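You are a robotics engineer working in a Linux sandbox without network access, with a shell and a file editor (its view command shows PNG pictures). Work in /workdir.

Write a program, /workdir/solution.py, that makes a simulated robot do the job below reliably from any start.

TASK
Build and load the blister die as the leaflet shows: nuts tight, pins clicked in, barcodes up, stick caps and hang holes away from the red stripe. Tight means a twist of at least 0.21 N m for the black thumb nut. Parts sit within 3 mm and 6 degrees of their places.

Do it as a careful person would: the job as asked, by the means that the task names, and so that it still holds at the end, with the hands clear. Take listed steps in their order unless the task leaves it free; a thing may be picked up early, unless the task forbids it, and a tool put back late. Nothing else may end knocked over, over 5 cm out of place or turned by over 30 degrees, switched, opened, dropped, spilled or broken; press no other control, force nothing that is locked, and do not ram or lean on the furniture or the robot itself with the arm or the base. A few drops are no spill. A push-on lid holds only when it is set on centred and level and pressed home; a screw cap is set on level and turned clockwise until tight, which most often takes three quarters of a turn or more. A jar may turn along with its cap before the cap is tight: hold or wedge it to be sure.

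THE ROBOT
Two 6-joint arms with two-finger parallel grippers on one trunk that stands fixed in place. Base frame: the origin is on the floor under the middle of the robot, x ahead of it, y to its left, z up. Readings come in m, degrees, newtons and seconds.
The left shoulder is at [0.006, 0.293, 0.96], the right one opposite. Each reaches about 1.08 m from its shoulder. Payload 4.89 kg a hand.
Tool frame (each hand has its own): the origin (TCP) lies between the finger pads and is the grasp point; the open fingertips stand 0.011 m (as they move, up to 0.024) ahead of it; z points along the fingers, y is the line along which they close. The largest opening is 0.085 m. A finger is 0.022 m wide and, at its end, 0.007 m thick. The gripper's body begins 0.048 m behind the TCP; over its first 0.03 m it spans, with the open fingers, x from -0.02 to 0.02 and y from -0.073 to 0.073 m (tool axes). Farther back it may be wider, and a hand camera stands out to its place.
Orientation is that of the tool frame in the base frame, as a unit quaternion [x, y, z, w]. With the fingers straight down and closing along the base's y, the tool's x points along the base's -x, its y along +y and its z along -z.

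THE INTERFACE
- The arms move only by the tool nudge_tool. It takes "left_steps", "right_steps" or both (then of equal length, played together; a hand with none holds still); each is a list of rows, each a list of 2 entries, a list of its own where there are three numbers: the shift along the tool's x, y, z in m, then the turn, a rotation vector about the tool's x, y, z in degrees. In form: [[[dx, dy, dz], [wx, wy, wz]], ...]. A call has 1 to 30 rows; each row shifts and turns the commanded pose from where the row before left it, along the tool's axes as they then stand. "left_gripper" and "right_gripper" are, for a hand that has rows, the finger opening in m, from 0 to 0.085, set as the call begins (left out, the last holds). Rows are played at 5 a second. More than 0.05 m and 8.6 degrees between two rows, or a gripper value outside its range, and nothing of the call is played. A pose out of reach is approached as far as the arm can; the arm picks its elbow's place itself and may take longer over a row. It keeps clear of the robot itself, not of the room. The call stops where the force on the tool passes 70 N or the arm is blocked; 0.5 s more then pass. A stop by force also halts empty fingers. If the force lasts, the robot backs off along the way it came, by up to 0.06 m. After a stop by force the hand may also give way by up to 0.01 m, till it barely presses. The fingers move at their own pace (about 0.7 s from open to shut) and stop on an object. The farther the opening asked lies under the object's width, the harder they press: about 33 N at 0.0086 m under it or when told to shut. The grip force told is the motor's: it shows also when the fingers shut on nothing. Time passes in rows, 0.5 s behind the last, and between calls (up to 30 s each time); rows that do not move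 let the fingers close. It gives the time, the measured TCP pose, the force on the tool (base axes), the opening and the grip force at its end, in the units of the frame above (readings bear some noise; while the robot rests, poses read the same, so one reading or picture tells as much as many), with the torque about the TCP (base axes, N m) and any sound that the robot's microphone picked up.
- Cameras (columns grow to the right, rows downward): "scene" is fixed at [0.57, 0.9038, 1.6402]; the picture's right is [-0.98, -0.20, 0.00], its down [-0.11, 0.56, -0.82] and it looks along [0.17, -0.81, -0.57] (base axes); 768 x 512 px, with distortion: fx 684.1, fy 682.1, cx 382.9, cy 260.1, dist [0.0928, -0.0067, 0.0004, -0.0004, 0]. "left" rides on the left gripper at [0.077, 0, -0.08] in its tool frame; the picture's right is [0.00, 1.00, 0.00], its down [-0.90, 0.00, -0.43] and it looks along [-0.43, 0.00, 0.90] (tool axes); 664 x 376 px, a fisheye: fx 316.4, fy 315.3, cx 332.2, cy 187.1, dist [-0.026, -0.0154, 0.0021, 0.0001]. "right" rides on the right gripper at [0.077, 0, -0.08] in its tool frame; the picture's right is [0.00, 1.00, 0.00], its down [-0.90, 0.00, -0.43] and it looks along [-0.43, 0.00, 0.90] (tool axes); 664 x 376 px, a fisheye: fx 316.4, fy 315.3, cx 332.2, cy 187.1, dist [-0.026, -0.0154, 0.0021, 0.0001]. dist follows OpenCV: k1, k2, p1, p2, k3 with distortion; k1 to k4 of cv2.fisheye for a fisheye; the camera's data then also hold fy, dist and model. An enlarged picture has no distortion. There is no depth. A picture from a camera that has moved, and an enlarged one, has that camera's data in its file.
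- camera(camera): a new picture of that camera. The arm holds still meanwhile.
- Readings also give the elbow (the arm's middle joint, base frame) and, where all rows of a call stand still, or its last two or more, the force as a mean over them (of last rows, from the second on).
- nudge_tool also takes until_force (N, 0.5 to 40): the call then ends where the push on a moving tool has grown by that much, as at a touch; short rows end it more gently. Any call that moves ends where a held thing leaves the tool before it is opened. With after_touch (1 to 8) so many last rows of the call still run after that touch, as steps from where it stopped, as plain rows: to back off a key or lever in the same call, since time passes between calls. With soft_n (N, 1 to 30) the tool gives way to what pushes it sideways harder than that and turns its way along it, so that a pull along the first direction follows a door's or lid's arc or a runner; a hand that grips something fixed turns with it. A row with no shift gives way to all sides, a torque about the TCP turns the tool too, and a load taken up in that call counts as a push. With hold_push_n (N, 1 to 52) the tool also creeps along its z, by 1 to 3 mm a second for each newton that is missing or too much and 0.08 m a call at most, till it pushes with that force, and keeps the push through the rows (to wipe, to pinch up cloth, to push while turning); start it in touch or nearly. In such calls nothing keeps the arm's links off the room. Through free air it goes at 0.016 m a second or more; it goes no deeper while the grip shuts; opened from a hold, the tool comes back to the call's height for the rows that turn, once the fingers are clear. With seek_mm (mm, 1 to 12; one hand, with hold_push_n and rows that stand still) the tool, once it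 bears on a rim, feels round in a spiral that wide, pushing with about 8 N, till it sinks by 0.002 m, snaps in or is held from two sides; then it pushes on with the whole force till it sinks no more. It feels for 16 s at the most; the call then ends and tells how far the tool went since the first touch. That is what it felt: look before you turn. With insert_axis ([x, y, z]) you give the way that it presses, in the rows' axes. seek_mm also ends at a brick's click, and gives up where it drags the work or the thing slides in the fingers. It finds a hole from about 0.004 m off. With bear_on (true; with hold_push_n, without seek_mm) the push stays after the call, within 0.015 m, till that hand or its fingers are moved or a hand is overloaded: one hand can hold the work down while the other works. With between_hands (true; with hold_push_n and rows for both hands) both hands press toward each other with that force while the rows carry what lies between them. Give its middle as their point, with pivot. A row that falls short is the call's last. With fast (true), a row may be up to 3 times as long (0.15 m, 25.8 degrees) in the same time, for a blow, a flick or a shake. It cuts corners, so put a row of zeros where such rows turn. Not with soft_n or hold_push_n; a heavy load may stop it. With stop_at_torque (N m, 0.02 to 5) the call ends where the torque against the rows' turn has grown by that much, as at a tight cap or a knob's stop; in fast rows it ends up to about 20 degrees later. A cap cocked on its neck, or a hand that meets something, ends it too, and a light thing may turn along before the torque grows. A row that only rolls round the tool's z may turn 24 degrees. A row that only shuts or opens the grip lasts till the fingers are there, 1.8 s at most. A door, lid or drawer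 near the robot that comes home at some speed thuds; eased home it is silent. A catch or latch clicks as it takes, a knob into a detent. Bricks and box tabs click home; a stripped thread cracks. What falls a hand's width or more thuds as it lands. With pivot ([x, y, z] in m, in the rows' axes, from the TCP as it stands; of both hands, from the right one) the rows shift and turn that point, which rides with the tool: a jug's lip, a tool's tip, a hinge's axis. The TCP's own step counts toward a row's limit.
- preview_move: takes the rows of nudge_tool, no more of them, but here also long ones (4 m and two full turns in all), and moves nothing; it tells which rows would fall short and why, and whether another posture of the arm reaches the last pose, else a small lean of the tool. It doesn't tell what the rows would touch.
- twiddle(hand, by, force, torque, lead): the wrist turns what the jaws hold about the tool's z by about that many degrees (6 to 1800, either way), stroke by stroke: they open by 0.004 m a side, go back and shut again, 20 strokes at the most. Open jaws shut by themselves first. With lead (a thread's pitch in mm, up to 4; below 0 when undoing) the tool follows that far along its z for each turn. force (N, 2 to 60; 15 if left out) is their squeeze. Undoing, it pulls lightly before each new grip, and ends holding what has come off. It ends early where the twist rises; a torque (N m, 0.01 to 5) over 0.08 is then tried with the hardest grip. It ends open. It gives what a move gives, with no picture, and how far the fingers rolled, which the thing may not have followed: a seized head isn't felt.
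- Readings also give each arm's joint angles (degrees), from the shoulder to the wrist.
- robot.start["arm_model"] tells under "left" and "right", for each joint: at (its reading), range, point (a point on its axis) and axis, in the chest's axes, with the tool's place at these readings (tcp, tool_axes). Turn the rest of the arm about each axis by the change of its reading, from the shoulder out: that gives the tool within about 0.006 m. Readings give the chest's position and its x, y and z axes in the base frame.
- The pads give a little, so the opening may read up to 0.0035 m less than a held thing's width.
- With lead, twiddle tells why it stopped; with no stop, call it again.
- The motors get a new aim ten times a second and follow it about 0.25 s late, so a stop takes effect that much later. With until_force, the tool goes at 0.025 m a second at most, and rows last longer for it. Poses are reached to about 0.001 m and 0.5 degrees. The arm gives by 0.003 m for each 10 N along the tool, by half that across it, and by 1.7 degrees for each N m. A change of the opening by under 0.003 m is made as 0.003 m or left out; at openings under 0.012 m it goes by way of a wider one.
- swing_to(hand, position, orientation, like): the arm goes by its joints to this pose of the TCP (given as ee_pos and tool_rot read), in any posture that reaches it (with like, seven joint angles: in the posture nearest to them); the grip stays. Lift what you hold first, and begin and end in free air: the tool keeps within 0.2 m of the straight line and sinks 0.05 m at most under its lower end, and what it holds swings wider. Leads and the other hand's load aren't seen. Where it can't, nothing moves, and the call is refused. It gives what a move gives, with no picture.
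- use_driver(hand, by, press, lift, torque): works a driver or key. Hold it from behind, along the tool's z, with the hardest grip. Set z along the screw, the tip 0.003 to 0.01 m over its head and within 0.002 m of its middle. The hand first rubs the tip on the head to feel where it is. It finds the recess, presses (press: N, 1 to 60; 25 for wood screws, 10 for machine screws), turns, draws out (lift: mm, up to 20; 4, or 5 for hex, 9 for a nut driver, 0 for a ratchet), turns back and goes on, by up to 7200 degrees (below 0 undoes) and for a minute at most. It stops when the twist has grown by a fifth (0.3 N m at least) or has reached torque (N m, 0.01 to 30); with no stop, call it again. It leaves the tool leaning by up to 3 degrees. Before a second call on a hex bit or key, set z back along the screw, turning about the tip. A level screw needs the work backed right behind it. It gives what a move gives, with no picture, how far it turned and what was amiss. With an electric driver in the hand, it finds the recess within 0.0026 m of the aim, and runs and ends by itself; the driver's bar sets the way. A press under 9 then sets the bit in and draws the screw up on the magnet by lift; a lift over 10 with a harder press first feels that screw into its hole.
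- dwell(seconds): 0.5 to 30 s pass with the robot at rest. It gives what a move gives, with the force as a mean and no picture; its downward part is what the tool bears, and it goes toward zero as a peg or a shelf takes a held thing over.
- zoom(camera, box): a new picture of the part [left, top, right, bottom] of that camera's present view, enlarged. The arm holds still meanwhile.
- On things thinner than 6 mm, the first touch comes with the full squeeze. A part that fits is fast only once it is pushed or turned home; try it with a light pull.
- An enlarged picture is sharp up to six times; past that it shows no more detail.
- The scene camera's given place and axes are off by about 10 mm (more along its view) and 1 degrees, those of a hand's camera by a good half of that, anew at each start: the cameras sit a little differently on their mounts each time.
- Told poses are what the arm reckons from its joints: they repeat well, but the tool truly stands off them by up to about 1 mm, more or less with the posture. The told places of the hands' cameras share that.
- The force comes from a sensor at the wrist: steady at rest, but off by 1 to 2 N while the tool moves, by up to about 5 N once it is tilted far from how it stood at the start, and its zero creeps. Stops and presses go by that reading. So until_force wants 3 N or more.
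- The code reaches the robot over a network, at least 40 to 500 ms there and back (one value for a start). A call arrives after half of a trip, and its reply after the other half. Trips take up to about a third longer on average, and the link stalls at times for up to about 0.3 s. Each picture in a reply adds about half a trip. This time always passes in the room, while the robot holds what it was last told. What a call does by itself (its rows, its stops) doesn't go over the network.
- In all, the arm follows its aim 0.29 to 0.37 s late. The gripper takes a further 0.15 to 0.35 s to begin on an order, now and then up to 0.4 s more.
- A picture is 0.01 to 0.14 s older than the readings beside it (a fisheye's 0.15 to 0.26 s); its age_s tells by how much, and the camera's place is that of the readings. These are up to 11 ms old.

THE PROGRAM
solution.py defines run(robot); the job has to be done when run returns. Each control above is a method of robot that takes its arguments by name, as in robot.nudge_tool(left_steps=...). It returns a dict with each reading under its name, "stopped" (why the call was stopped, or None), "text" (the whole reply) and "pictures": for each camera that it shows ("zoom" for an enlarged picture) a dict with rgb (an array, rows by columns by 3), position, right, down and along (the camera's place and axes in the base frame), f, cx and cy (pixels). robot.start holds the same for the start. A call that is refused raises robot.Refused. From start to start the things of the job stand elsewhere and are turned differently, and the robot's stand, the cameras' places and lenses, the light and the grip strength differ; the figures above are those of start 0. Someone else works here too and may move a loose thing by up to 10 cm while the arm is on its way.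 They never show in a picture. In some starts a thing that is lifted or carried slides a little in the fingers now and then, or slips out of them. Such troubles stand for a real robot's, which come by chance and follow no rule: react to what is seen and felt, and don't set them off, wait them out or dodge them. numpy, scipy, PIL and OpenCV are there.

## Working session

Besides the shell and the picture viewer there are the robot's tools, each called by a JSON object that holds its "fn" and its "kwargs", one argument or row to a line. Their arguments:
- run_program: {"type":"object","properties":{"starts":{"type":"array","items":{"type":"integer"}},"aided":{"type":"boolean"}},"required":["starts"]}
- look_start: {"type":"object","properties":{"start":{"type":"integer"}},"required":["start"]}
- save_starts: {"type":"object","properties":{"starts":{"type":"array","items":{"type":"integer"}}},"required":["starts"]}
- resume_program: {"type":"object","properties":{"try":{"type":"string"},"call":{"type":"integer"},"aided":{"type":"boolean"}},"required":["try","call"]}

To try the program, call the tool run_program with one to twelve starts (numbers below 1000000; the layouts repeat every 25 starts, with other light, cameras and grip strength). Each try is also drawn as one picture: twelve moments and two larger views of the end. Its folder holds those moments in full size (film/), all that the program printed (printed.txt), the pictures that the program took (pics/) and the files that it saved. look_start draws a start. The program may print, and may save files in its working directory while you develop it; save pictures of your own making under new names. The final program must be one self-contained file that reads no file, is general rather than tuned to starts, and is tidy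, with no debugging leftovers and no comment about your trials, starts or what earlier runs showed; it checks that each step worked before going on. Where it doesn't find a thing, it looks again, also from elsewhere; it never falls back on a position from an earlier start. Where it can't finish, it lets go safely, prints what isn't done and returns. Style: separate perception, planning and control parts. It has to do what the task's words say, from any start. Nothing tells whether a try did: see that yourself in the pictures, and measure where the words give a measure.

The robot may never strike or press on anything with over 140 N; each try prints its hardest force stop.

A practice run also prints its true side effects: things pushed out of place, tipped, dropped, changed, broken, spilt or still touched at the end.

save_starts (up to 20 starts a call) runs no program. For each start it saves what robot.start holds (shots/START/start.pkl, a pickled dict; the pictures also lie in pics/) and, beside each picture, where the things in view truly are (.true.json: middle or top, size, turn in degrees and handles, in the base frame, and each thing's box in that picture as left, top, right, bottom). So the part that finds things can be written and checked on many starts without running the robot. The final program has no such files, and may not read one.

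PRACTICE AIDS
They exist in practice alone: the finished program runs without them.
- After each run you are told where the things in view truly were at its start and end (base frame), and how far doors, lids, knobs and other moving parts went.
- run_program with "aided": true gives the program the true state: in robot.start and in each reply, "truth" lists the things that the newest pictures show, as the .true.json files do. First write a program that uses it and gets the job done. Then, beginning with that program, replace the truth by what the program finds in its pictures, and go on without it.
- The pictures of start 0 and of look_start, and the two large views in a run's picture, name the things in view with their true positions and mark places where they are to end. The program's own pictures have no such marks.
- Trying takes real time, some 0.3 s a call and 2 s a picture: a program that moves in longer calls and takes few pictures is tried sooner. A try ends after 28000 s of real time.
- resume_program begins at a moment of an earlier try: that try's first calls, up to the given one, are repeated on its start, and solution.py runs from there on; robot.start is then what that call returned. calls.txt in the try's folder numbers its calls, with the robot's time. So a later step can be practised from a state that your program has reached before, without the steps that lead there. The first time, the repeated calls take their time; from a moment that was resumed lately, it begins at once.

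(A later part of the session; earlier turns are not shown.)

```bash
cd /workdir/dev; cat src/00*.py src/10*.py src/20*.py
```

```text
"""Builds and loads the blister die.

The file has five parts: geometry, perception, planning, control and the job.
Lengths are in metres and angles in degrees, in the robot's base frame.
"""
from dataclasses import dataclass, field, replace
from itertools import count, islice, product

import cv2
import numpy as np
from scipy import ndimage
from scipy.optimize import least_squares
from scipy.spatial.transform import Rotation


# ----------------------------------------------------------------------------
# Geometry
# ----------------------------------------------------------------------------

MM = 0.001
TABLE = 0.740
UP = np.array([0.0, 0.0, 1.0])
HAND_DOWN = np.diag([-1.0, 1.0, -1.0])


def vec(*values):
    return np.array(values, float)


def mm(*values):
    return vec(*values) * MM


def unit(v):
    return v / np.linalg.norm(v)


def cross(a, b):
    return vec(a[1] * b[2] - a[2] * b[1], a[2] * b[0] - a[0] * b[2], a[0] * b[1] - a[1] * b[0])


def wrap(angle, period=360.0):
    return (angle + period / 2) % period - period / 2


def heading(angle):
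    return vec(np.cos(np.radians(angle)), np.sin(np.radians(angle)), 0.0)


def bearing(v):
    return float(np.degrees(np.arctan2(v[1], v[0])))


def turn(rotvec):
    return Rotation.from_rotvec(rotvec, degrees=True).as_matrix()


def turn_of(R):
    return Rotation.from_matrix(R).as_rotvec(degrees=True)


def spin(angle):
    return turn(UP * angle)


@dataclass(frozen=True, eq=False)
class Pose:
    """A rigid placement; `a @ b` chains two, and `a(points)` maps points."""
    p: np.ndarray
    R: np.ndarray

    @staticmethod
    def level(x, y, z, yaw=0.0):
        return Pose(vec(x, y, z), spin(yaw))

    def __matmul__(self, other):
        return Pose(self.p + self.R @ other.p, self.R @ other.R)

    def __call__(self, points):
        return np.asarray(points) @ self.R.T + self.p

    @property
    def inv(self):
        return Pose(-self.R.T @ self.p, self.R.T)

    @property
    def yaw(self):
        return bearing(self.R[:, 0])

    @property
    def lean(self):
        return float(np.degrees(np.arccos(min(1.0, abs(self.R[2, 2])))))

    @property
    def levelled(self):
        return Pose.level(*self.p, self.yaw)

    def shifted(self, shift):
        return Pose(self.p + shift, self.R)

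    def raised(self, height):
        return self.shifted(UP * height)

    def at_height(self, z):
        return self.raised(z - self.p[2])

    def backed(self, distance):
        return self.shifted(-distance * self.R[:, 2])

    def gap(self, other):
        """Distance and angle to another pose."""
        return np.linalg.norm(self.p - other.p), np.linalg.norm(turn_of(self.R.T @ other.R))


def hand_pose(p, yaw=0.0, tilt=0.0):
    """Fingers down, the camera behind the heading `yaw`, the fingertips swung ahead by `tilt`."""
    return Pose(np.asarray(p, float), spin(yaw) @ turn(vec(0, -tilt, 0)) @ HAND_DOWN)


def box_corners(low, high):
    return np.array([[x, y, z] for x in (low[0], high[0]) for y in (low[1], high[1]) for z in (low[2], high[2])])


@dataclass(frozen=True, eq=False)
class Solid:
    """A body made of boxes, each with its middle, its axes and its half sizes."""
    middles: np.ndarray
    axes: np.ndarray
    halves: np.ndarray

    @staticmethod
    def of(*boxes):
        """From boxes that are given by their low and high corners."""
        low, high = np.moveaxis(np.array(boxes, float).reshape(-1, 2, 3), 1, 0)
        return Solid((low + high) / 2, np.tile(np.eye(3), (len(low), 1, 1)), np.abs(high - low) / 2)

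    @staticmethod
    def union(solids):
        solids = [Solid.of(), *solids]
        return Solid(*(np.concatenate([getattr(s, name) for s in solids]) for name in ("middles", "axes", "halves")))

    def at(self, pose):
        return Solid(pose(self.middles), pose.R @ self.axes, self.halves)

    def grown(self, margin):
        return Solid(self.middles, self.axes, self.halves + margin)

    def shifted(self, shift):
        return Solid(self.middles + shift, self.axes, self.halves)

    def only(self, kept):
        return Solid(self.middles[kept], self.axes[kept], self.halves[kept])

    def near(self, point, radius):
        return self.only(np.linalg.norm(self.middles - point, axis=1) - np.linalg.norm(self.halves, axis=1) < radius)

    def above(self, z):
        return self.only(self.corners[:, 2].reshape(-1, 8).min(1) > z)

    @property
    def corners(self):
        local = self.halves[:, None] * box_corners(-np.ones(3), np.ones(3))
        return (local @ self.axes.swapaxes(1, 2) + self.middles[:, None]).reshape(-1, 3)

    def distance(self, points):
        """How far each point lies outside the body."""
        local = np.einsum("bij,...bi->...bj", self.axes, np.asarray(points)[..., None, :] - self.middles)
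        return (np.abs(local) - self.halves).max(-1).min(-1, initial=1.0)

    def hides(self, points, eye):
        """Whether the body stands between each point, bar its first 2 mm of the way, and the eye."""
        lines = eye - points
        lines /= np.linalg.norm(lines, axis=-1, keepdims=True)
        starts = np.einsum("bij,...bi->...bj", self.axes, points[..., None, :] - self.middles)
        ways = np.einsum("bij,...i->...bj", self.axes, lines) + 1e-12
        crossings = np.stack([(side * self.halves - starts) / ways for side in (-1, 1)])
        return (crossings.max(0).min(-1) > np.maximum(crossings.min(0).max(-1), 2 * MM)).any(-1)

    def top(self, point):
        """The height of the body's top below a point; that of the table where it has none."""
        heights = np.arange(TABLE + 0.5 * MM, point[2], MM)
        inside = self.distance(point * vec(1, 1, 0) + np.outer(heights, UP)) < 0
        return heights[inside].max(initial=TABLE - 0.5 * MM) + 0.5 * MM

    def clearance(self, other):
        """The gap to another body by separating axes; negative where they overlap."""
        apart = other.middles[None] - self.middles[:, None]
        spans = [np.einsum("bij,bj->bi", np.abs(s.axes), s.halves) for s in (self, other)]
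        rough = (np.abs(apart) - spans[0][:, None] - spans[1][None]).max(-1)
        a, b = np.nonzero(rough < 0.03)
        mine, theirs = self.axes[a].swapaxes(1, 2), other.axes[b].swapaxes(1, 2)
        crossed = np.cross(mine[:, :, None], theirs[:, None]).reshape(-1, 9, 3)
        crossed /= np.maximum(np.linalg.norm(crossed, axis=2, keepdims=True), 1e-6)
        ways = np.concatenate([mine, theirs, crossed], 1)
        gaps = (np.abs(ways @ apart[a, b][..., None]) - np.abs(ways @ self.axes[a]) @ self.halves[a][..., None]
                - np.abs(ways @ other.axes[b]) @ other.halves[b][..., None])[..., 0]
        gaps[np.linalg.norm(ways, axis=2) < 0.5] = -1.0
        return float(gaps.max(1, initial=-1.0).min(initial=0.03))


def fingertip(opening):
    """How far the fingertips stand ahead of the tool centre point; they swing on links."""
    return -0.0329 + np.sqrt(0.0572 ** 2 - (opening / 2 - 0.0053) ** 2)


HAND_BOXES_IN_VIEW = 8


def hand_boxes(opening, margin=0.0):
    """The hand as boxes (low and high corner) in the tool frame: fingers first, then body, camera and wrist."""
    inner, tip = opening / 2, fingertip(opening)
    finger = [((-0.011, inner, tip - 0.038), (0.011, inner + 0.0075, tip)),
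              ((-0.0075, inner + 0.007, tip - 0.040), (0.0075, inner + 0.0135, tip - 0.006)),
              ((-0.0135, max(0.0, inner - 0.003), tip - 0.058), (0.0135, inner + 0.029, tip - 0.040)),
              ((-0.0195, 0.0, -0.095), (0.0195, min(0.073, 0.055 + 0.45 * inner), tip - 0.058))]
    boxes = [(vec(*low), vec(*high)) for low, high in finger]
    boxes += [(vec(low[0], -high[1], low[2]), vec(high[0], -low[1], high[2])) for low, high in finger]
    boxes += [(vec(-0.038, -0.040, -0.30), vec(0.038, 0.040, -0.085)),
              (vec(0.038, -0.020, -0.125), vec(0.103, 0.020, -0.072)),
              (vec(-0.060, -0.018, -0.125), vec(-0.038, 0.018, -0.078))]
    return [(low - margin, high + margin) for low, high in boxes]


# ----------------------------------------------------------------------------
# Perception: pictures
# ----------------------------------------------------------------------------

def contrast(a, b):
    return (a - b) / (a + b + 16.0)


# Each cue: how it is got from red, green and blue, and the least fall over two pixels that counts as an edge.
CUES = {
    "red": (lambda r, g, b: contrast(r, g), 0.02),
    "yellow": (lambda r, g, b: contrast((r + g) / 2, b), 0.03),
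    "light": (lambda r, g, b: np.log(r + g + b + 40.0), 0.04),
    "white": (lambda r, g, b: np.log(np.minimum(r, b) + 14.0), 0.04),
}


def sample(image, pixels):
    pixels = pixels.astype(np.float32)
    return cv2.remap(image, pixels[..., 0], pixels[..., 1], cv2.INTER_LINEAR, borderMode=cv2.BORDER_REPLICATE)


class Picture:
    """An enlarged (pinhole) hand-camera picture, with the place it was taken from."""

    def __init__(self, data, lens, opening):
        self.rgb = data["rgb"]
        self.f, self.centre = data["f"], vec(data["cx"], data["cy"])
        self.lens, self.opening = lens, opening
        self.tool = Lens.told_pose(data) @ lens.told.inv
        self.cache = {}

    def cue(self, name):
        if name not in self.cache:
            smooth = cv2.GaussianBlur(self.rgb * self.lens.gains, (0, 0), max(0.7, self.f / 1400))
            self.cache[name] = CUES[name][0](*cv2.split(smooth))
        return self.cache[name]

    def shows(self, pixels):
        """Whether these pixels lie in the picture and aren't hidden by the hand."""
        if "clear" not in self.cache:
            clear = np.zeros(self.rgb.shape[:2], np.uint8)
            clear[2:-2, 2:-2] = 1
            for low, high in hand_boxes(self.opening, margin=1.5 * MM)[:HAND_BOXES_IN_VIEW]:
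                corners = self.project(box_corners(low, high), self.lens.mount)
                cv2.fillConvexPoly(clear, cv2.convexHull(np.clip(corners, -3e4, 3e4).astype(np.int32)), 0)
            self.cache["clear"] = clear
        clear = self.cache["clear"]
        u, v = np.moveaxis(np.clip(np.rint(pixels), 0, vec(*clear.shape[::-1]) - 1).astype(int), -1, 0)
        return clear[v, u] > 0

    @property
    def pose(self):
        return self.tool @ self.lens.mount

    def project(self, points, pose=None):
        q = (pose or self.pose).inv(points)
        return q[..., :2] / np.maximum(q[..., 2:], 1e-4) * self.f + self.centre

    def on_plane(self, pixels, z):
        pixels = (np.asarray(pixels, float) - self.centre) / self.f
        pose = self.pose
        rays = np.concatenate([pixels, np.ones_like(pixels[..., :1])], -1) @ pose.R.T
        return pose.p + rays * ((z - pose.p[2]) / rays[..., 2:])


class Lens:
    """A hand camera: its told mount, the mount found by calibration, its colour cast and its fisheye."""
    MAT_COLOUR = vec(0.755, 1.0, 0.80)

    def __init__(self, start, side):
        data, model = start["pictures"][side], start["arm_model"][side]
        axes = Rotation.from_matrix(np.array(model["tool_axes"]).T).as_matrix()
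        self.told = Pose(np.array(start[side + "_ee_pos"]), axes).inv @ self.told_pose(data)
        self.mount, self.gains = self.told, np.ones(3, np.float32)
        self.focal, self.centre = vec(data["f"], data["fy"]), vec(data["cx"], data["cy"])
        self.dist, self.size = np.asarray(data["dist"]), vec(*data["rgb"].shape[1::-1])

    @staticmethod
    def told_pose(data):
        axes = np.stack([data["right"], data["down"], data["along"]], 1)
        return Pose(np.array(data["position"]), Rotation.from_matrix(axes).as_matrix())

    def balance(self, picture):
        """Takes the colour cast from a picture that mostly shows the green mat."""
        colours = cv2.blur(picture.rgb, (5, 5))[60:420:4, 40:-40:4].reshape(-1, 3) + 1.0
        ratios = colours / colours[:, 1:2]
        greener = ratios[ratios[:, 0] <= np.median(ratios[:, 0])]
        self.gains = (self.MAT_COLOUR / np.median(greener, 0)).astype(np.float32)

    def box_round(self, tool, points, least=56):
        """The square part of the fisheye view that shows `points` when the hand is at `tool`."""
        q = (tool @ self.mount).inv(np.atleast_2d(points))
        r = np.maximum(np.hypot(q[:, 0], q[:, 1]), 1e-9)
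        theta = np.arctan2(r, q[:, 2])
        bent = theta * np.polyval([*self.dist[::-1], 1.0], theta ** 2)
        pixels = q[:, :2] * (bent / r)[:, None] * self.focal + self.centre
        low, high = pixels.min(0), pixels.max(0)
        half = np.minimum(max((high - low).max(), least), self.size) / 2
        middle = np.clip((low + high) / 2, half, self.size - half)
        return [int(round(v)) for v in (*(middle - half), *(middle + half))]
```

```bash
cd /workdir/dev; cat src/30*.py src/35*.py src/40*.py
```

```text
# ----------------------------------------------------------------------------
# Perception: fitting a part's edges to pictures
# ----------------------------------------------------------------------------

@dataclass
class Edges:
    """Points on edges, each with its edge's direction and the way out of the side where `cue` is high."""
    cue: str
    points: np.ndarray
    along: np.ndarray
    outward: np.ndarray

    def only(self, kept):
        return Edges(self.cue, self.points[kept], self.along[kept], self.outward[kept])

    def rising(self, cue):
        """The same edges with another cue, which is high on the outside."""
        return Edges(cue, self.points, self.along, -self.outward)


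def line_edges(cue, a, b, outward, step=2 * MM, trim=1 * MM):
    length = np.linalg.norm(b - a)
    places = np.linspace(trim, length - trim, max(3, int(length / step)))[:, None]
    along = np.tile(unit(b - a), (len(places), 1))
    return Edges(cue, a + places * along, along, np.tile(outward, (len(places), 1)))


def rectangle_edges(cue, middle, size, step=2 * MM):
    """A level rectangle with the cue high inside it."""
    x, y = vec(size[0] / 2, 0, 0), vec(0, size[1] / 2, 0)
    return [line_edges(cue, middle + out - side, middle + out + side, unit(out), min(step, np.linalg.norm(side) / 4))
            for out, side in ((x, y), (-x, y), (y, x), (-y, x))]


def circle_edges(cue, middle, radius, samples=24, inward=False):
    angles = np.arange(samples) * 2 * np.pi / samples
    out = np.stack([np.cos(angles), np.sin(angles), 0 * angles], 1)
    return Edges(cue, middle + radius * out, np.cross(UP, out), -out if inward else out)


def flank_edges(cue, start, end, radius, eye):
    """The two sides of a cylinder round the x axis, as seen from `eye`."""
    middle, half = np.arctan2(eye[2], eye[1]), np.arccos(min(1.0, radius / np.hypot(eye[1], eye[2])))
    sides = [vec(0, np.cos(middle + a), np.sin(middle + a)) for a in (-half, half)]
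    return [line_edges(cue, vec(start, 0, 0) + radius * out, vec(end, 0, 0) + radius * out, out) for out in sides]


def band_edges(cue, place, radius, eye, samples=16):
    """The near side of a ring round the x axis, where the cue falls along x."""
    angles = np.arctan2(eye[2], eye[1]) + np.linspace(-1.0, 1.0, samples)
    out = np.stack([0 * angles, np.cos(angles), np.sin(angles)], 1)
    ahead = np.tile(vec(1, 0, 0), (samples, 1))
    return Edges(cue, place * ahead + radius * out, np.cross(ahead, out), ahead)


def silhouette(cue, corners, eye, step):
    """The outline of the convex solid with these corners, as seen from `eye`."""
    middle = corners.mean(0)
    view = unit(middle - eye)
    across = np.linalg.svd(view[None])[2][1:]
    flat = (corners - eye) @ across.T / ((corners - eye) @ view)[:, None]
    ring = corners[cv2.convexHull(flat.astype(np.float32), returnPoints=False)[:, 0]]
    sides = np.roll(ring, -1, 0) - ring
    ends = np.cumsum(np.linalg.norm(np.cross(sides, view), axis=1))
    places = np.arange(step / 2, ends[-1], step)
    side = np.searchsorted(ends, places)
    points = ring[side] + sides[side] * (1 - (ends[side] - places) / np.diff(ends, prepend=0)[side])[:, None]
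    along = sides[side] / np.linalg.norm(sides[side], axis=1, keepdims=True)
    outward = np.cross(along, view)
    outward *= np.sign(((points - middle) * outward).sum(1, keepdims=True))
    return Edges(cue, points, along, outward)


def turned_corners(profile, samples=32):
    """Corners of a solid of revolution about the x axis; `profile` lists (place, radius) in mm."""
    angles = np.arange(samples) * 2 * np.pi / samples
    rings = [np.stack([np.full(samples, place), r * np.cos(angles), r * np.sin(angles)], 1) for place, r in profile]
    return np.concatenate(rings) * MM


@dataclass
class Matches:
    """Model points with the picture lines on which their edges were found."""
    picture: Picture
    points: np.ndarray
    normals: np.ndarray
    offsets: np.ndarray
    found: np.ndarray

    def misses(self, pose, camera=None):
        """How far, in pixels, the model at `pose` lies from the edges found."""
        pixels = self.picture.project(pose(self.points[self.found]), camera)
        return (pixels * self.normals[self.found]).sum(1) - self.offsets[self.found]


def match_edges(picture, pose, edges, search):
    """Looks across each edge, `search` metres either way, for the steepest fall of its cue."""
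    depth = picture.pose.inv(pose.p)[2]
    reach = int(np.clip(search * picture.f / max(depth, 0.05), 3, 80)) + 2
    steps = np.arange(-reach, reach + 1, dtype=float)
    rows = []
    for edge in edges:
        pixels = picture.project(pose(edge.points))
        along = picture.project(pose(edge.points + 1e-4 * edge.along)) - pixels
        along /= np.maximum(np.linalg.norm(along, axis=1, keepdims=True), 1e-9)
        normals = along[:, ::-1] * vec(1, -1)
        out = picture.project(pose(edge.points + 1e-4 * edge.outward)) - pixels
        normals *= np.where((normals * out).sum(1) < 0, -1, 1)[:, None]
        seen = picture.shows(pixels)
        if not seen.any():
            continue
        pixels, normals, along = pixels[seen], normals[seen], along[seen]
        track = pixels[:, None] + steps[None, :, None] * normals[:, None]
        image, least = picture.cue(edge.cue), CUES[edge.cue][1]
        profile = sum(sample(image, track + side * along[:, None]) for side in (-1.5, 0, 1.5)) / 3
        fall = (profile[:, :-2] - profile[:, 2:]) * picture.shows(track[:, 1:-1])
        best = np.argmax((fall * (1 - 0.5 * (steps[1:-1] / reach) ** 2))[:, 1:-1], 1) + 1
        before, peak, after = (fall[np.arange(len(best)), best + k] for k in (-1, 0, 1))
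        shift = np.clip(0.5 * (before - after) / np.minimum(before - 2 * peak + after, -1e-9), -1, 1)
        offsets = (pixels * normals).sum(1) + steps[best + 1] + shift
        rows.append((edge.points[seen], normals, offsets, peak > least / max(1.0, picture.f / 1200)))
    if not rows:
        return Matches(picture, np.zeros((0, 3)), np.zeros((0, 2)), np.zeros(0), np.zeros(0, bool))
    return Matches(picture, *(np.concatenate(column) for column in zip(*rows)))


def robust_solve(misses, unknowns, scale, prior=None):
    """Gauss-Newton on `misses(x)` that gives little weight to those beyond `scale`."""
    x, step = np.zeros(unknowns), 0.01
    prior = np.diag(1e-3 + (np.zeros(unknowns) if prior is None else np.asarray(prior)))
    base = misses(x)
    slopes = np.stack([(misses(step * e) - base) / step for e in np.eye(unknowns)], 1)
    for width in scale * vec(3, 2, 1.5, 1, 1, 1):
        now = base + slopes @ x
        weighted = slopes / (1 + (now / width) ** 2)[:, None] ** 2
        x = x - np.linalg.solve(weighted.T @ slopes + prior, weighted.T @ now + prior @ x)
    return x


LEVEL = np.eye(6)[[0, 1, 5]]
LEVEL_ANY_HEIGHT = np.eye(6)[[0, 1, 2, 5]]
LENGTHWISE = np.eye(6)[[0]]
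IN_THE_GRIP = np.eye(6)[[0, 2, 4]]
ANY_WAY_BUT_ROLL = np.eye(6)[[0, 1, 2, 4, 5]]


def nudged(pose, change):
    """The pose after a shift (mm) and a turn (degrees) in its own axes."""
    return pose @ Pose(change[:3] * MM, turn(change[3:]))


def fit_edges(pictures, pose, outline, freedom=LEVEL, search=6 * MM, tolerance=0.6 * MM):
    """Moves `pose` within `freedom` till `outline(eye)` lies on the pictures' edges.

    Returns the pose and the share of the visible outline that was found there."""
    share = 0.0
    for width in np.geomspace(search, 1.0 * MM, 5):
        matches = [match_edges(p, pose, outline(pose.inv(p.pose.p)), width) for p in pictures]
        scales = [m.picture.pose.inv(pose.p)[2] / m.picture.f / MM for m in matches]
        if sum(m.found.sum() for m in matches) < 4 * len(freedom):
            return pose, 0.0

        def misses(x, start=pose):
            moved = nudged(start, x @ freedom)
            return np.concatenate([m.misses(moved) * s for m, s in zip(matches, scales)])

        x = robust_solve(misses, len(freedom), 0.45 * width / MM, np.full(len(freedom), 0.02))
        share = (np.abs(misses(x)) < max(tolerance / MM, 1.7 * max(scales))).sum() / sum(len(m.found) for m in matches)
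        pose = nudged(pose, x @ freedom)
    return pose, share


def calibrate(lens, pictures, pose, outline):
    """Finds the camera's true mount from pictures of one level part; returns the part's pose and the misfit."""
    misfit = np.inf
    matches = []
    for picture in pictures:
        place, share = fit_edges([picture], pose, outline, LEVEL, 16 * MM)
        place, share = fit_edges([picture], place, outline, LEVEL_ANY_HEIGHT, 5 * MM)
        if share > 0.6:
            matches.append(match_edges(picture, place, outline(place.inv(picture.pose.p)), 1.5 * MM))
    if len(matches) < 4:
        return pose, misfit
    for scale in (30.0, 4.0, 1.0, 0.7):
        def misses(x):
            mount, place = nudged(lens.mount, x[:6]), nudged(pose, x[6:] @ LEVEL)
            return np.concatenate([m.misses(place, m.picture.tool @ mount) for m in matches])

        x = robust_solve(misses, 9, scale)
        misfit = float(np.percentile(np.abs(misses(x)), 80))
        lens.mount, pose = nudged(lens.mount, x[:6]), nudged(pose, x[6:] @ LEVEL)
    return pose, misfit


# ----------------------------------------------------------------------------
# Perception: what the die and its parts look like
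#
# The die's origin lies on the base plate, midway between the studs; its x axis points away from the red stripe,
# and so does each part's in the finished die. Flat parts have their origin in the middle of the top face, round
# ones on their axis. A pin's x axis runs from the shank to the tip, its origin is at the shoulder.
# ----------------------------------------------------------------------------

STUDS = [mm(0, -104, 0), mm(0, 104, 0)]
NESTS = [mm(0, -35.8, 0), mm(0, 35.8, 0)]
PIN_HOLES = [mm(81.8, -35.8, 0), mm(81.8, 35.8, 0), mm(45, 0, 0),
             mm(-45, -71.6, 0), mm(-45, 0, 0), mm(-45, 71.6, 0)]
RACK_HOLES = [mm(-155.55, y, 0) for y in range(-90, 91, 36)]

PIN_UPRIGHT = Pose(mm(0, 0, 0), turn(vec(0, -90, 0)))
PIN_HEAD = turned_corners([(0, 5.9), (12.5, 5.9), (18.8, 3.2)])
PIN_MIDDLE = mm(8.5, 0, 0)
PIN_SHANK = turned_corners([(-8, 1.6), (-6, 2.7), (0, 2.7)])


def die_outline(eye):
    plate = rectangle_edges("red", mm(5.7, 0, -0.6), mm(180, 236), 5 * MM)
    holes = [circle_edges("light", hole, 3.25 * MM, 12, inward=True) for hole in RACK_HOLES]
    rack = [line_edges("red", mm(-175.5, -109, 0), mm(-175.5, 109, 0), vec(-1, 0, 0), 5 * MM)] * int(eye[0] > -0.17)
    return rectangle_edges("red", mm(-77.5, 0, 0.45), mm(6.4, 119.5)) + plate[:1] + plate[2:] + holes + rack


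def board_outline(eye):
    edges = rectangle_edges("red", mm(-79, 0, 0), mm(5.9, 120.2), 4 * MM)
    for nest in NESTS:
        edges += rectangle_edges("red", nest, mm(134.4, 50.7), 4 * MM)
    edges += [circle_edges("light", hole, 4.3 * MM, 16, inward=True) for hole in STUDS]
    return edges + [circle_edges("light", hole, 3.05 * MM, 8, inward=True) for hole in PIN_HOLES]


def riser_outline(eye):
    rim = silhouette("red", box_corners(mm(-75, -12.2, -24), mm(75, 12.2, 0)), eye, 4 * MM)
    lit = rim.points[:, 2] > -0.1 * MM
    return ([rim.only(lit), rim.only(~lit).rising("light")]
            + [circle_edges("light", mm(x, 0, 0), 4.2 * MM, 20, inward=True) for x in (-55, 0, 55)])


def nut_outline(eye):
    return [circle_edges("light", mm(0, 0, 0), 6.2 * MM, 32), circle_edges("red", mm(0, 0, 0), 13.8 * MM, 32)]


def pin_outline(eye):
    shank = silhouette("red", PIN_SHANK, eye, 1 * MM)
    bare = shank.points[:, 0] < min(-1.0 * MM, -5.9 * MM * eye[0] / np.hypot(eye[1], eye[2]))
    return [silhouette("yellow", PIN_HEAD, eye, 1.7 * MM), silhouette("red", PIN_HEAD, eye, 1.9 * MM),
            shank.only(bare)]


def blister_outline(eye):
    return (rectangle_edges("white", mm(0, 0, 0), mm(134, 50), 4 * MM)
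            + rectangle_edges("red", mm(0, 0, 0), mm(134.4, 50.4), 8 * MM))


def stick_outline(eye):
    return (flank_edges("yellow", -19 * MM, 20 * MM, 12.5 * MM, eye)
            + flank_edges("red", 26 * MM, 51 * MM, 11.6 * MM, eye)
            + flank_edges("white", -51 * MM, -39 * MM, 12.3 * MM, eye)
            + [band_edges("yellow", 20.7 * MM, 12.4 * MM, eye), band_edges("light", 24 * MM, 11.8 * MM, eye)])


def card_outline(eye):
    edge = rectangle_edges("white", mm(0, 0, 0), mm(150.5, 58.5), 3 * MM)
    band = rectangle_edges("yellow", mm(50.4, 0, 0), mm(18, 56), 2 * MM)
    return edge + band[:2]


def standing_pin_outline(eye):
    return [silhouette("yellow", PIN_UPRIGHT(PIN_HEAD), eye, 1.2 * MM)]


def stray_pin_outline(eye):
    return [silhouette("yellow", PIN_HEAD, eye, 1.2 * MM)]


def round_solid(low, high, radius):
    """An upright cylinder, made of three boxes."""
    slat = Solid.of((vec(-0.87 * radius, -radius / 2, low), vec(0.87 * radius, radius / 2, high)))
    return Solid.union(slat.at(Pose.level(0, 0, 0, yaw)) for yaw in (0, 60, 120))


@dataclass(frozen=True)
class Patch:
    """The patch of colour that gives a part away: its middle, length and width in mm, and the way it runs."""
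    colour: str
    middle: tuple
    length: float
    width: float
    yaw: float = 0.0


@dataclass(frozen=True, eq=False)
class Kind:
    name: str
    count: int
    outline: object
    solid: Solid
    height: float               # of the origin over the surface that the part lies on
    period: float               # the turn about z after which it is the same; 0 if it is round
    patch: Patch = None
    perch: Solid = None         # the block that it is laid out on, if any
    rolls: bool = False
    small: bool = False
    good: float = 0.62          # the least share of its outline that has to be found
    lying: "Kind" = None        # the kind that it is when it lies on the table, if that is another

    @property
    def family(self):
        return self.lying or self


DIE = Kind("base plate", 1, die_outline, Solid.union(
    [Solid.of((mm(-84.5, -118, -12), mm(96, 118, 0)), (mm(-12, -137, -12), mm(12, 137, -4)),
              (mm(-176, -109.5, -12), mm(-135.5, 109.5, 0)))]
    + [Solid.of((at + mm(-4, -4, 0), at + mm(4, 4, 45)), (at + mm(-59, -4, 0), at + mm(59, 4, 9))) for at in STUDS]),
    12 * MM, 360, Patch("red", (-77.5, 0, 0), 120, 6, 90), good=0.45)
BOARD = Kind("nest board", 1, board_outline, Solid.of(
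    (mm(-84, -118, -10), mm(96, -53.8, 0)), (mm(-84, -17.8, -10), mm(96, 17.8, 0)),
    (mm(-84, 53.8, -10), mm(96, 118, 0)), (mm(-84, -118, -10), mm(-60, 118, 0)), (mm(60, -118, -10), mm(96, 118, 0))),
    10 * MM, 360, Patch("red", (-79, 0, 0), 120, 6, 90), perch=Solid.of(
        (mm(-3, -80, -30), mm(13, 80, -10)), (mm(-67, -93, -30), mm(78, -77, -10)), (mm(-67, 77, -30), mm(78, 93, -10))))
RISER = Kind("riser bar", 2, riser_outline, Solid.of((mm(-75, -12, -24), mm(75, 12, 0))),
             24 * MM, 180, Patch("brown", (0, 0, -6), 150, 30))
CARD = Kind("card", 2, card_outline, Solid.of((mm(-75, -29, -1), mm(75, 29, 0))),
            0.7 * MM, 360, Patch("yellow", (50.4, 0, 0), 58, 18, 90),
            perch=Solid.of((mm(-51.5, -16.5, -18.7), mm(51.5, 16.5, -0.7))), good=0.7)
BLISTER = Kind("blister", 2, blister_outline, Solid.of(
    (mm(-67, -25, -1), mm(67, 25, 0)), (mm(-58, -17, -31), mm(58, 17, 0))), 31 * MM, 180, good=0.75)
STICK = Kind("glue stick", 2, stick_outline, Solid.of((mm(-52.5, -12, -12), mm(52.5, 12, 12))),
             12 * MM, 360, Patch("yellow", (-3, 0, 7), 47, 24), rolls=True)
NUT = Kind("thumb nut", 2, nut_outline, round_solid(-16 * MM, 0.0, 14 * MM),
           16 * MM, 0, Patch("yellow", (0, 0, 0), 11, 11), small=True)
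PIN = Kind("guide pin", 6, pin_outline, Solid.of(
    (mm(0, -6, -6), mm(13, 6, 6)), (mm(13, -4.5, -4.5), mm(19, 4.5, 4.5)), (mm(-8, -3, -3), mm(0, 3, 3))),
    6 * MM, 360, Patch("yellow", (8.5, 0, 0), 18, 11), rolls=True, small=True)
STANDING_PIN = Kind("standing guide pin", 6, standing_pin_outline, Solid.union(
    [round_solid(0.0, 19 * MM, 6 * MM), Solid.of((mm(-2.7, -2.7, -8), mm(2.7, 2.7, 0)))]),
    0.0, 0, small=True, good=0.5, lying=PIN)
STRAY_PIN = Kind("stray guide pin", 6, stray_pin_outline, PIN.solid, 6 * MM, 360, small=True, good=0.45, lying=PIN)
LOOSE_KINDS = [BOARD, RISER, CARD, STICK, BLISTER, NUT, PIN]

# ----------------------------------------------------------------------------
# Perception: finding parts in a picture
# ----------------------------------------------------------------------------

# Each colour: its masks from the red and yellow cues, a loose one and a strict one.
COLOURS = {
    "red": lambda red, yellow: [red > 0.26],
    "brown": lambda red, yellow: [(red > least) & (red < 0.3) & (yellow < most)
                                  for least, most in ((0.05, 0.16), (0.08, 0.23))],
    "yellow": lambda red, yellow: [(yellow > least) & (red < 0.24) for least in (0.17, 0.32)],
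}


def colour_patches(picture, colour):
    """The pixels of each patch of one colour."""
    key = colour + " patches"
    if key not in picture.cache:
        picture.cache[key] = []
        for mask in COLOURS[colour](picture.cue("red"), picture.cue("yellow")):
            labels, _ = ndimage.label(cv2.morphologyEx(mask.astype(np.uint8), cv2.MORPH_CLOSE, np.ones((3, 3))))
            for label, box in enumerate(ndimage.find_objects(labels), 1):
                pixels = np.argwhere(labels[box] == label)[:, ::-1] + (box[1].start, box[0].start)
                if len(pixels) > 20:
                    picture.cache[key].append(pixels[::1 + len(pixels) // 2000])
    return picture.cache[key]


def patch_guesses(picture, kind, z):
    """For each patch that may be the kind's, the poses at height `z` that would put it there."""
    patch = kind.patch
    for pixels in colour_patches(picture, patch.colour):
        points = picture.on_plane(pixels, z + patch.middle[2] * MM)
        spread, axes = np.linalg.eigh(np.cov(points[:, :2].T))
        width, length = np.sqrt(12 * np.maximum(spread, 0)) / MM
        if 0.5 < length / patch.length < 1.6 and 0.5 < width / patch.width < 1.8:
            yaws = {0: [0], 180: [0], 360: [0, 180]}[kind.period] + ([60, 120, 240, 300] if kind is PIN else [])
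            unseen = (patch.length - length) / 2 * MM * vec(*axes[:, 1], 0)
            middles = points.mean(0) + np.outer([0, -1, 1] if patch.length - length > 12 else [0], unseen)
            yield [Pose(middle, spin(bearing(axes[:, 1]) - patch.yaw + yaw)) @ Pose.level(*-mm(*patch.middle))
                   for middle in middles for yaw in yaws]


def rectangle_guesses(picture, kind, z, cell=2 * MM, half=170):
    """Places where a pale rectangle of the kind's size may lie, from a top view that is turned step by step."""
    middle = picture.on_plane(picture.centre + vec(0, -60), z)
    a, b = np.rint(kind.solid.halves[0, :2] / cell).astype(int)
    grid = np.stack([*np.mgrid[-half:half, -half:half], np.zeros((2 * half, 2 * half))], -1) * cell
    pixels = picture.project(middle + grid)
    view = sample(cv2.blur(picture.cue("white"), (3, 3)), pixels)
    peaks = []
    for yaw in range(0, 180, 3):
        turned = cv2.warpAffine(view, cv2.getRotationMatrix2D((half, half), -yaw, 1), view.shape)
        rise = [np.tanh(12 * np.gradient(turned, axis=axis)) for axis in (0, 1)]
        ends, sides = cv2.blur(rise[0], (2 * b, 1)), cv2.blur(rise[1], (1, 2 * a))
        edges = np.stack([np.roll(ends, a, 0), -np.roll(ends, -a, 0), np.roll(sides, b, 1), -np.roll(sides, -b, 1)])
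        score = edges.mean(0) + 0.5 * edges.min(0)
        for i, j in np.argwhere((score > 0.55) & (score == cv2.dilate(score, np.ones((15, 15))))):
            peaks.append((score[i, j], Pose(middle, spin(yaw)) @ Pose.level(*grid[i, j])))
    kept = []
    for _, pose in sorted(peaks, key=lambda peak: -peak[0]):
        if all(pose.gap(other)[0] > 30 * MM for other in kept):
            kept.append(pose)
    return [[pose] for pose in kept[:6]]


@dataclass
class Fit:
    pose: Pose
    share: float                # of the outline in sight, how much was found
    sight: float                # of the whole outline, how much is in sight

    @property
    def merit(self):
        return self.share * min(1.0, self.sight / 0.55)


def uncovered(outline, cover):
    """An outline without what `cover`, given in the part's frame, hides of it."""
    return lambda eye: [edges.only(~cover.hides(edges.points, eye)) for edges in outline(eye)]


def in_sight(picture, kind, pose, cover=Solid.of()):
    """The share of a part's outline that lies in the picture and is hidden neither by the hand nor by `cover`."""
    points = pose(np.concatenate([edges.points for edges in kind.outline(pose.inv(picture.pose.p))]))
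    return (picture.shows(picture.project(points)) & ~cover.hides(points, picture.pose.p)).mean()


def fit_part(picture, kind, pose, search, freedom=LEVEL, cover=Solid.of()):
    """Fits a part near `pose`."""
    if kind.period == 0:
        freedom = freedom[freedom[:, 5] == 0]
    pose, share = fit_edges([picture], pose, uncovered(kind.outline, cover.at(pose.inv)), freedom, search)
    return Fit(pose, share, in_sight(picture, kind, pose, cover))


def find_parts(picture, kind, z, allowed):
    """The fits of all parts of a kind that lie level at height `z` and at `allowed` places."""
    found = []
    for guesses in (patch_guesses if kind.patch else rectangle_guesses)(picture, kind, z):
        guesses = [guess for guess in guesses if allowed(guess)]
        if guesses and all(fit.pose.gap(guess)[0] > 7 * MM for fit in found for guess in guesses):
            fits = [fit_part(picture, kind, guess, (3 if kind.small else 8) * MM) for guess in guesses]
            best = max(fits, key=lambda fit: fit.merit)
            if best.merit > kind.good:
                found.append(best)
    return found


def find_die(picture):
    """The base plate's rough pose in a picture from a camera that isn't calibrated yet, or None."""
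    best, least = None, 0.6
    for guesses in patch_guesses(picture, DIE, TABLE + DIE.height):
        for guess in guesses:
            pose, _ = fit_edges([picture], guess, DIE.outline, LEVEL, 16 * MM)
            merit = fit_part(picture, DIE, pose, 5 * MM, LEVEL_ANY_HEIGHT).merit
            if merit > least:
                best, least = pose, merit
    return best


STRAY_HEIGHTS = TABLE + np.arange(4, 66, 0.5) * MM


def brass_lines(picture, known):
    """The lines of sight, as points at the stray heights, to spots like a pin's head that lie on nothing `known`."""
    yellow, pixel = picture.cue("yellow"), (picture.pose.p[2] - TABLE - 20 * MM) / picture.f
    wide, narrow = (np.ones((int(size * MM / pixel) | 1,) * 2, np.uint8) for size in (24, 3.5))
    brass = (cv2.morphologyEx(yellow, cv2.MORPH_TOPHAT, wide) > 0.12) & (yellow > 0.27) & (picture.cue("red") < 0.31)
    brass = brass.astype(np.uint8)
    for corners in picture.project(known.corners).reshape(-1, 8, 2):
        cv2.fillConvexPoly(brass, cv2.convexHull(np.clip(corners, -3e4, 3e4).astype(np.int32)), 0)
    labels, spots = ndimage.label(cv2.morphologyEx(brass, cv2.MORPH_OPEN, narrow))
    lines = []
    for pixels in (np.argwhere(labels == label)[:, ::-1] for label in range(1, spots + 1)):
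        spread = np.linalg.eigvalsh(np.cov(picture.on_plane(pixels, TABLE + 20 * MM)[:, :2].T))
        width, length = np.sqrt(12 * np.maximum(spread, 0)) / MM
        if width > 4 and 8 < length < 28 and picture.shows(pixels).mean() > 0.7:
            lines.append(np.array([picture.on_plane(pixels.mean(0), z) for z in STRAY_HEIGHTS]))
    return lines


def fit_stray_pin(pictures, middle, cover):
    """The pose of a pin whose head lies about `middle` and may point any way, and the share of its outline found."""
    aims = [(0, 89), (0, -89)] + list(product(range(0, 360, 45), (0, -40, 40)))
    guesses = [Pose(middle, spin(yaw) @ turn(vec(0, -pitch, 0))) @ Pose.level(*-PIN_MIDDLE) for yaw, pitch in aims]

    def fitted(pose, search):
        return fit_edges(pictures, pose, uncovered(STRAY_PIN.outline, cover.at(pose.inv)), ANY_WAY_BUT_ROLL, search)

    rough = sorted((fitted(guess, 3 * MM) for guess in guesses), key=lambda fit: -fit[1])
    return max((fitted(pose, 1.5 * MM) for pose, _ in rough[:4]), key=lambda fit: fit[1])
```

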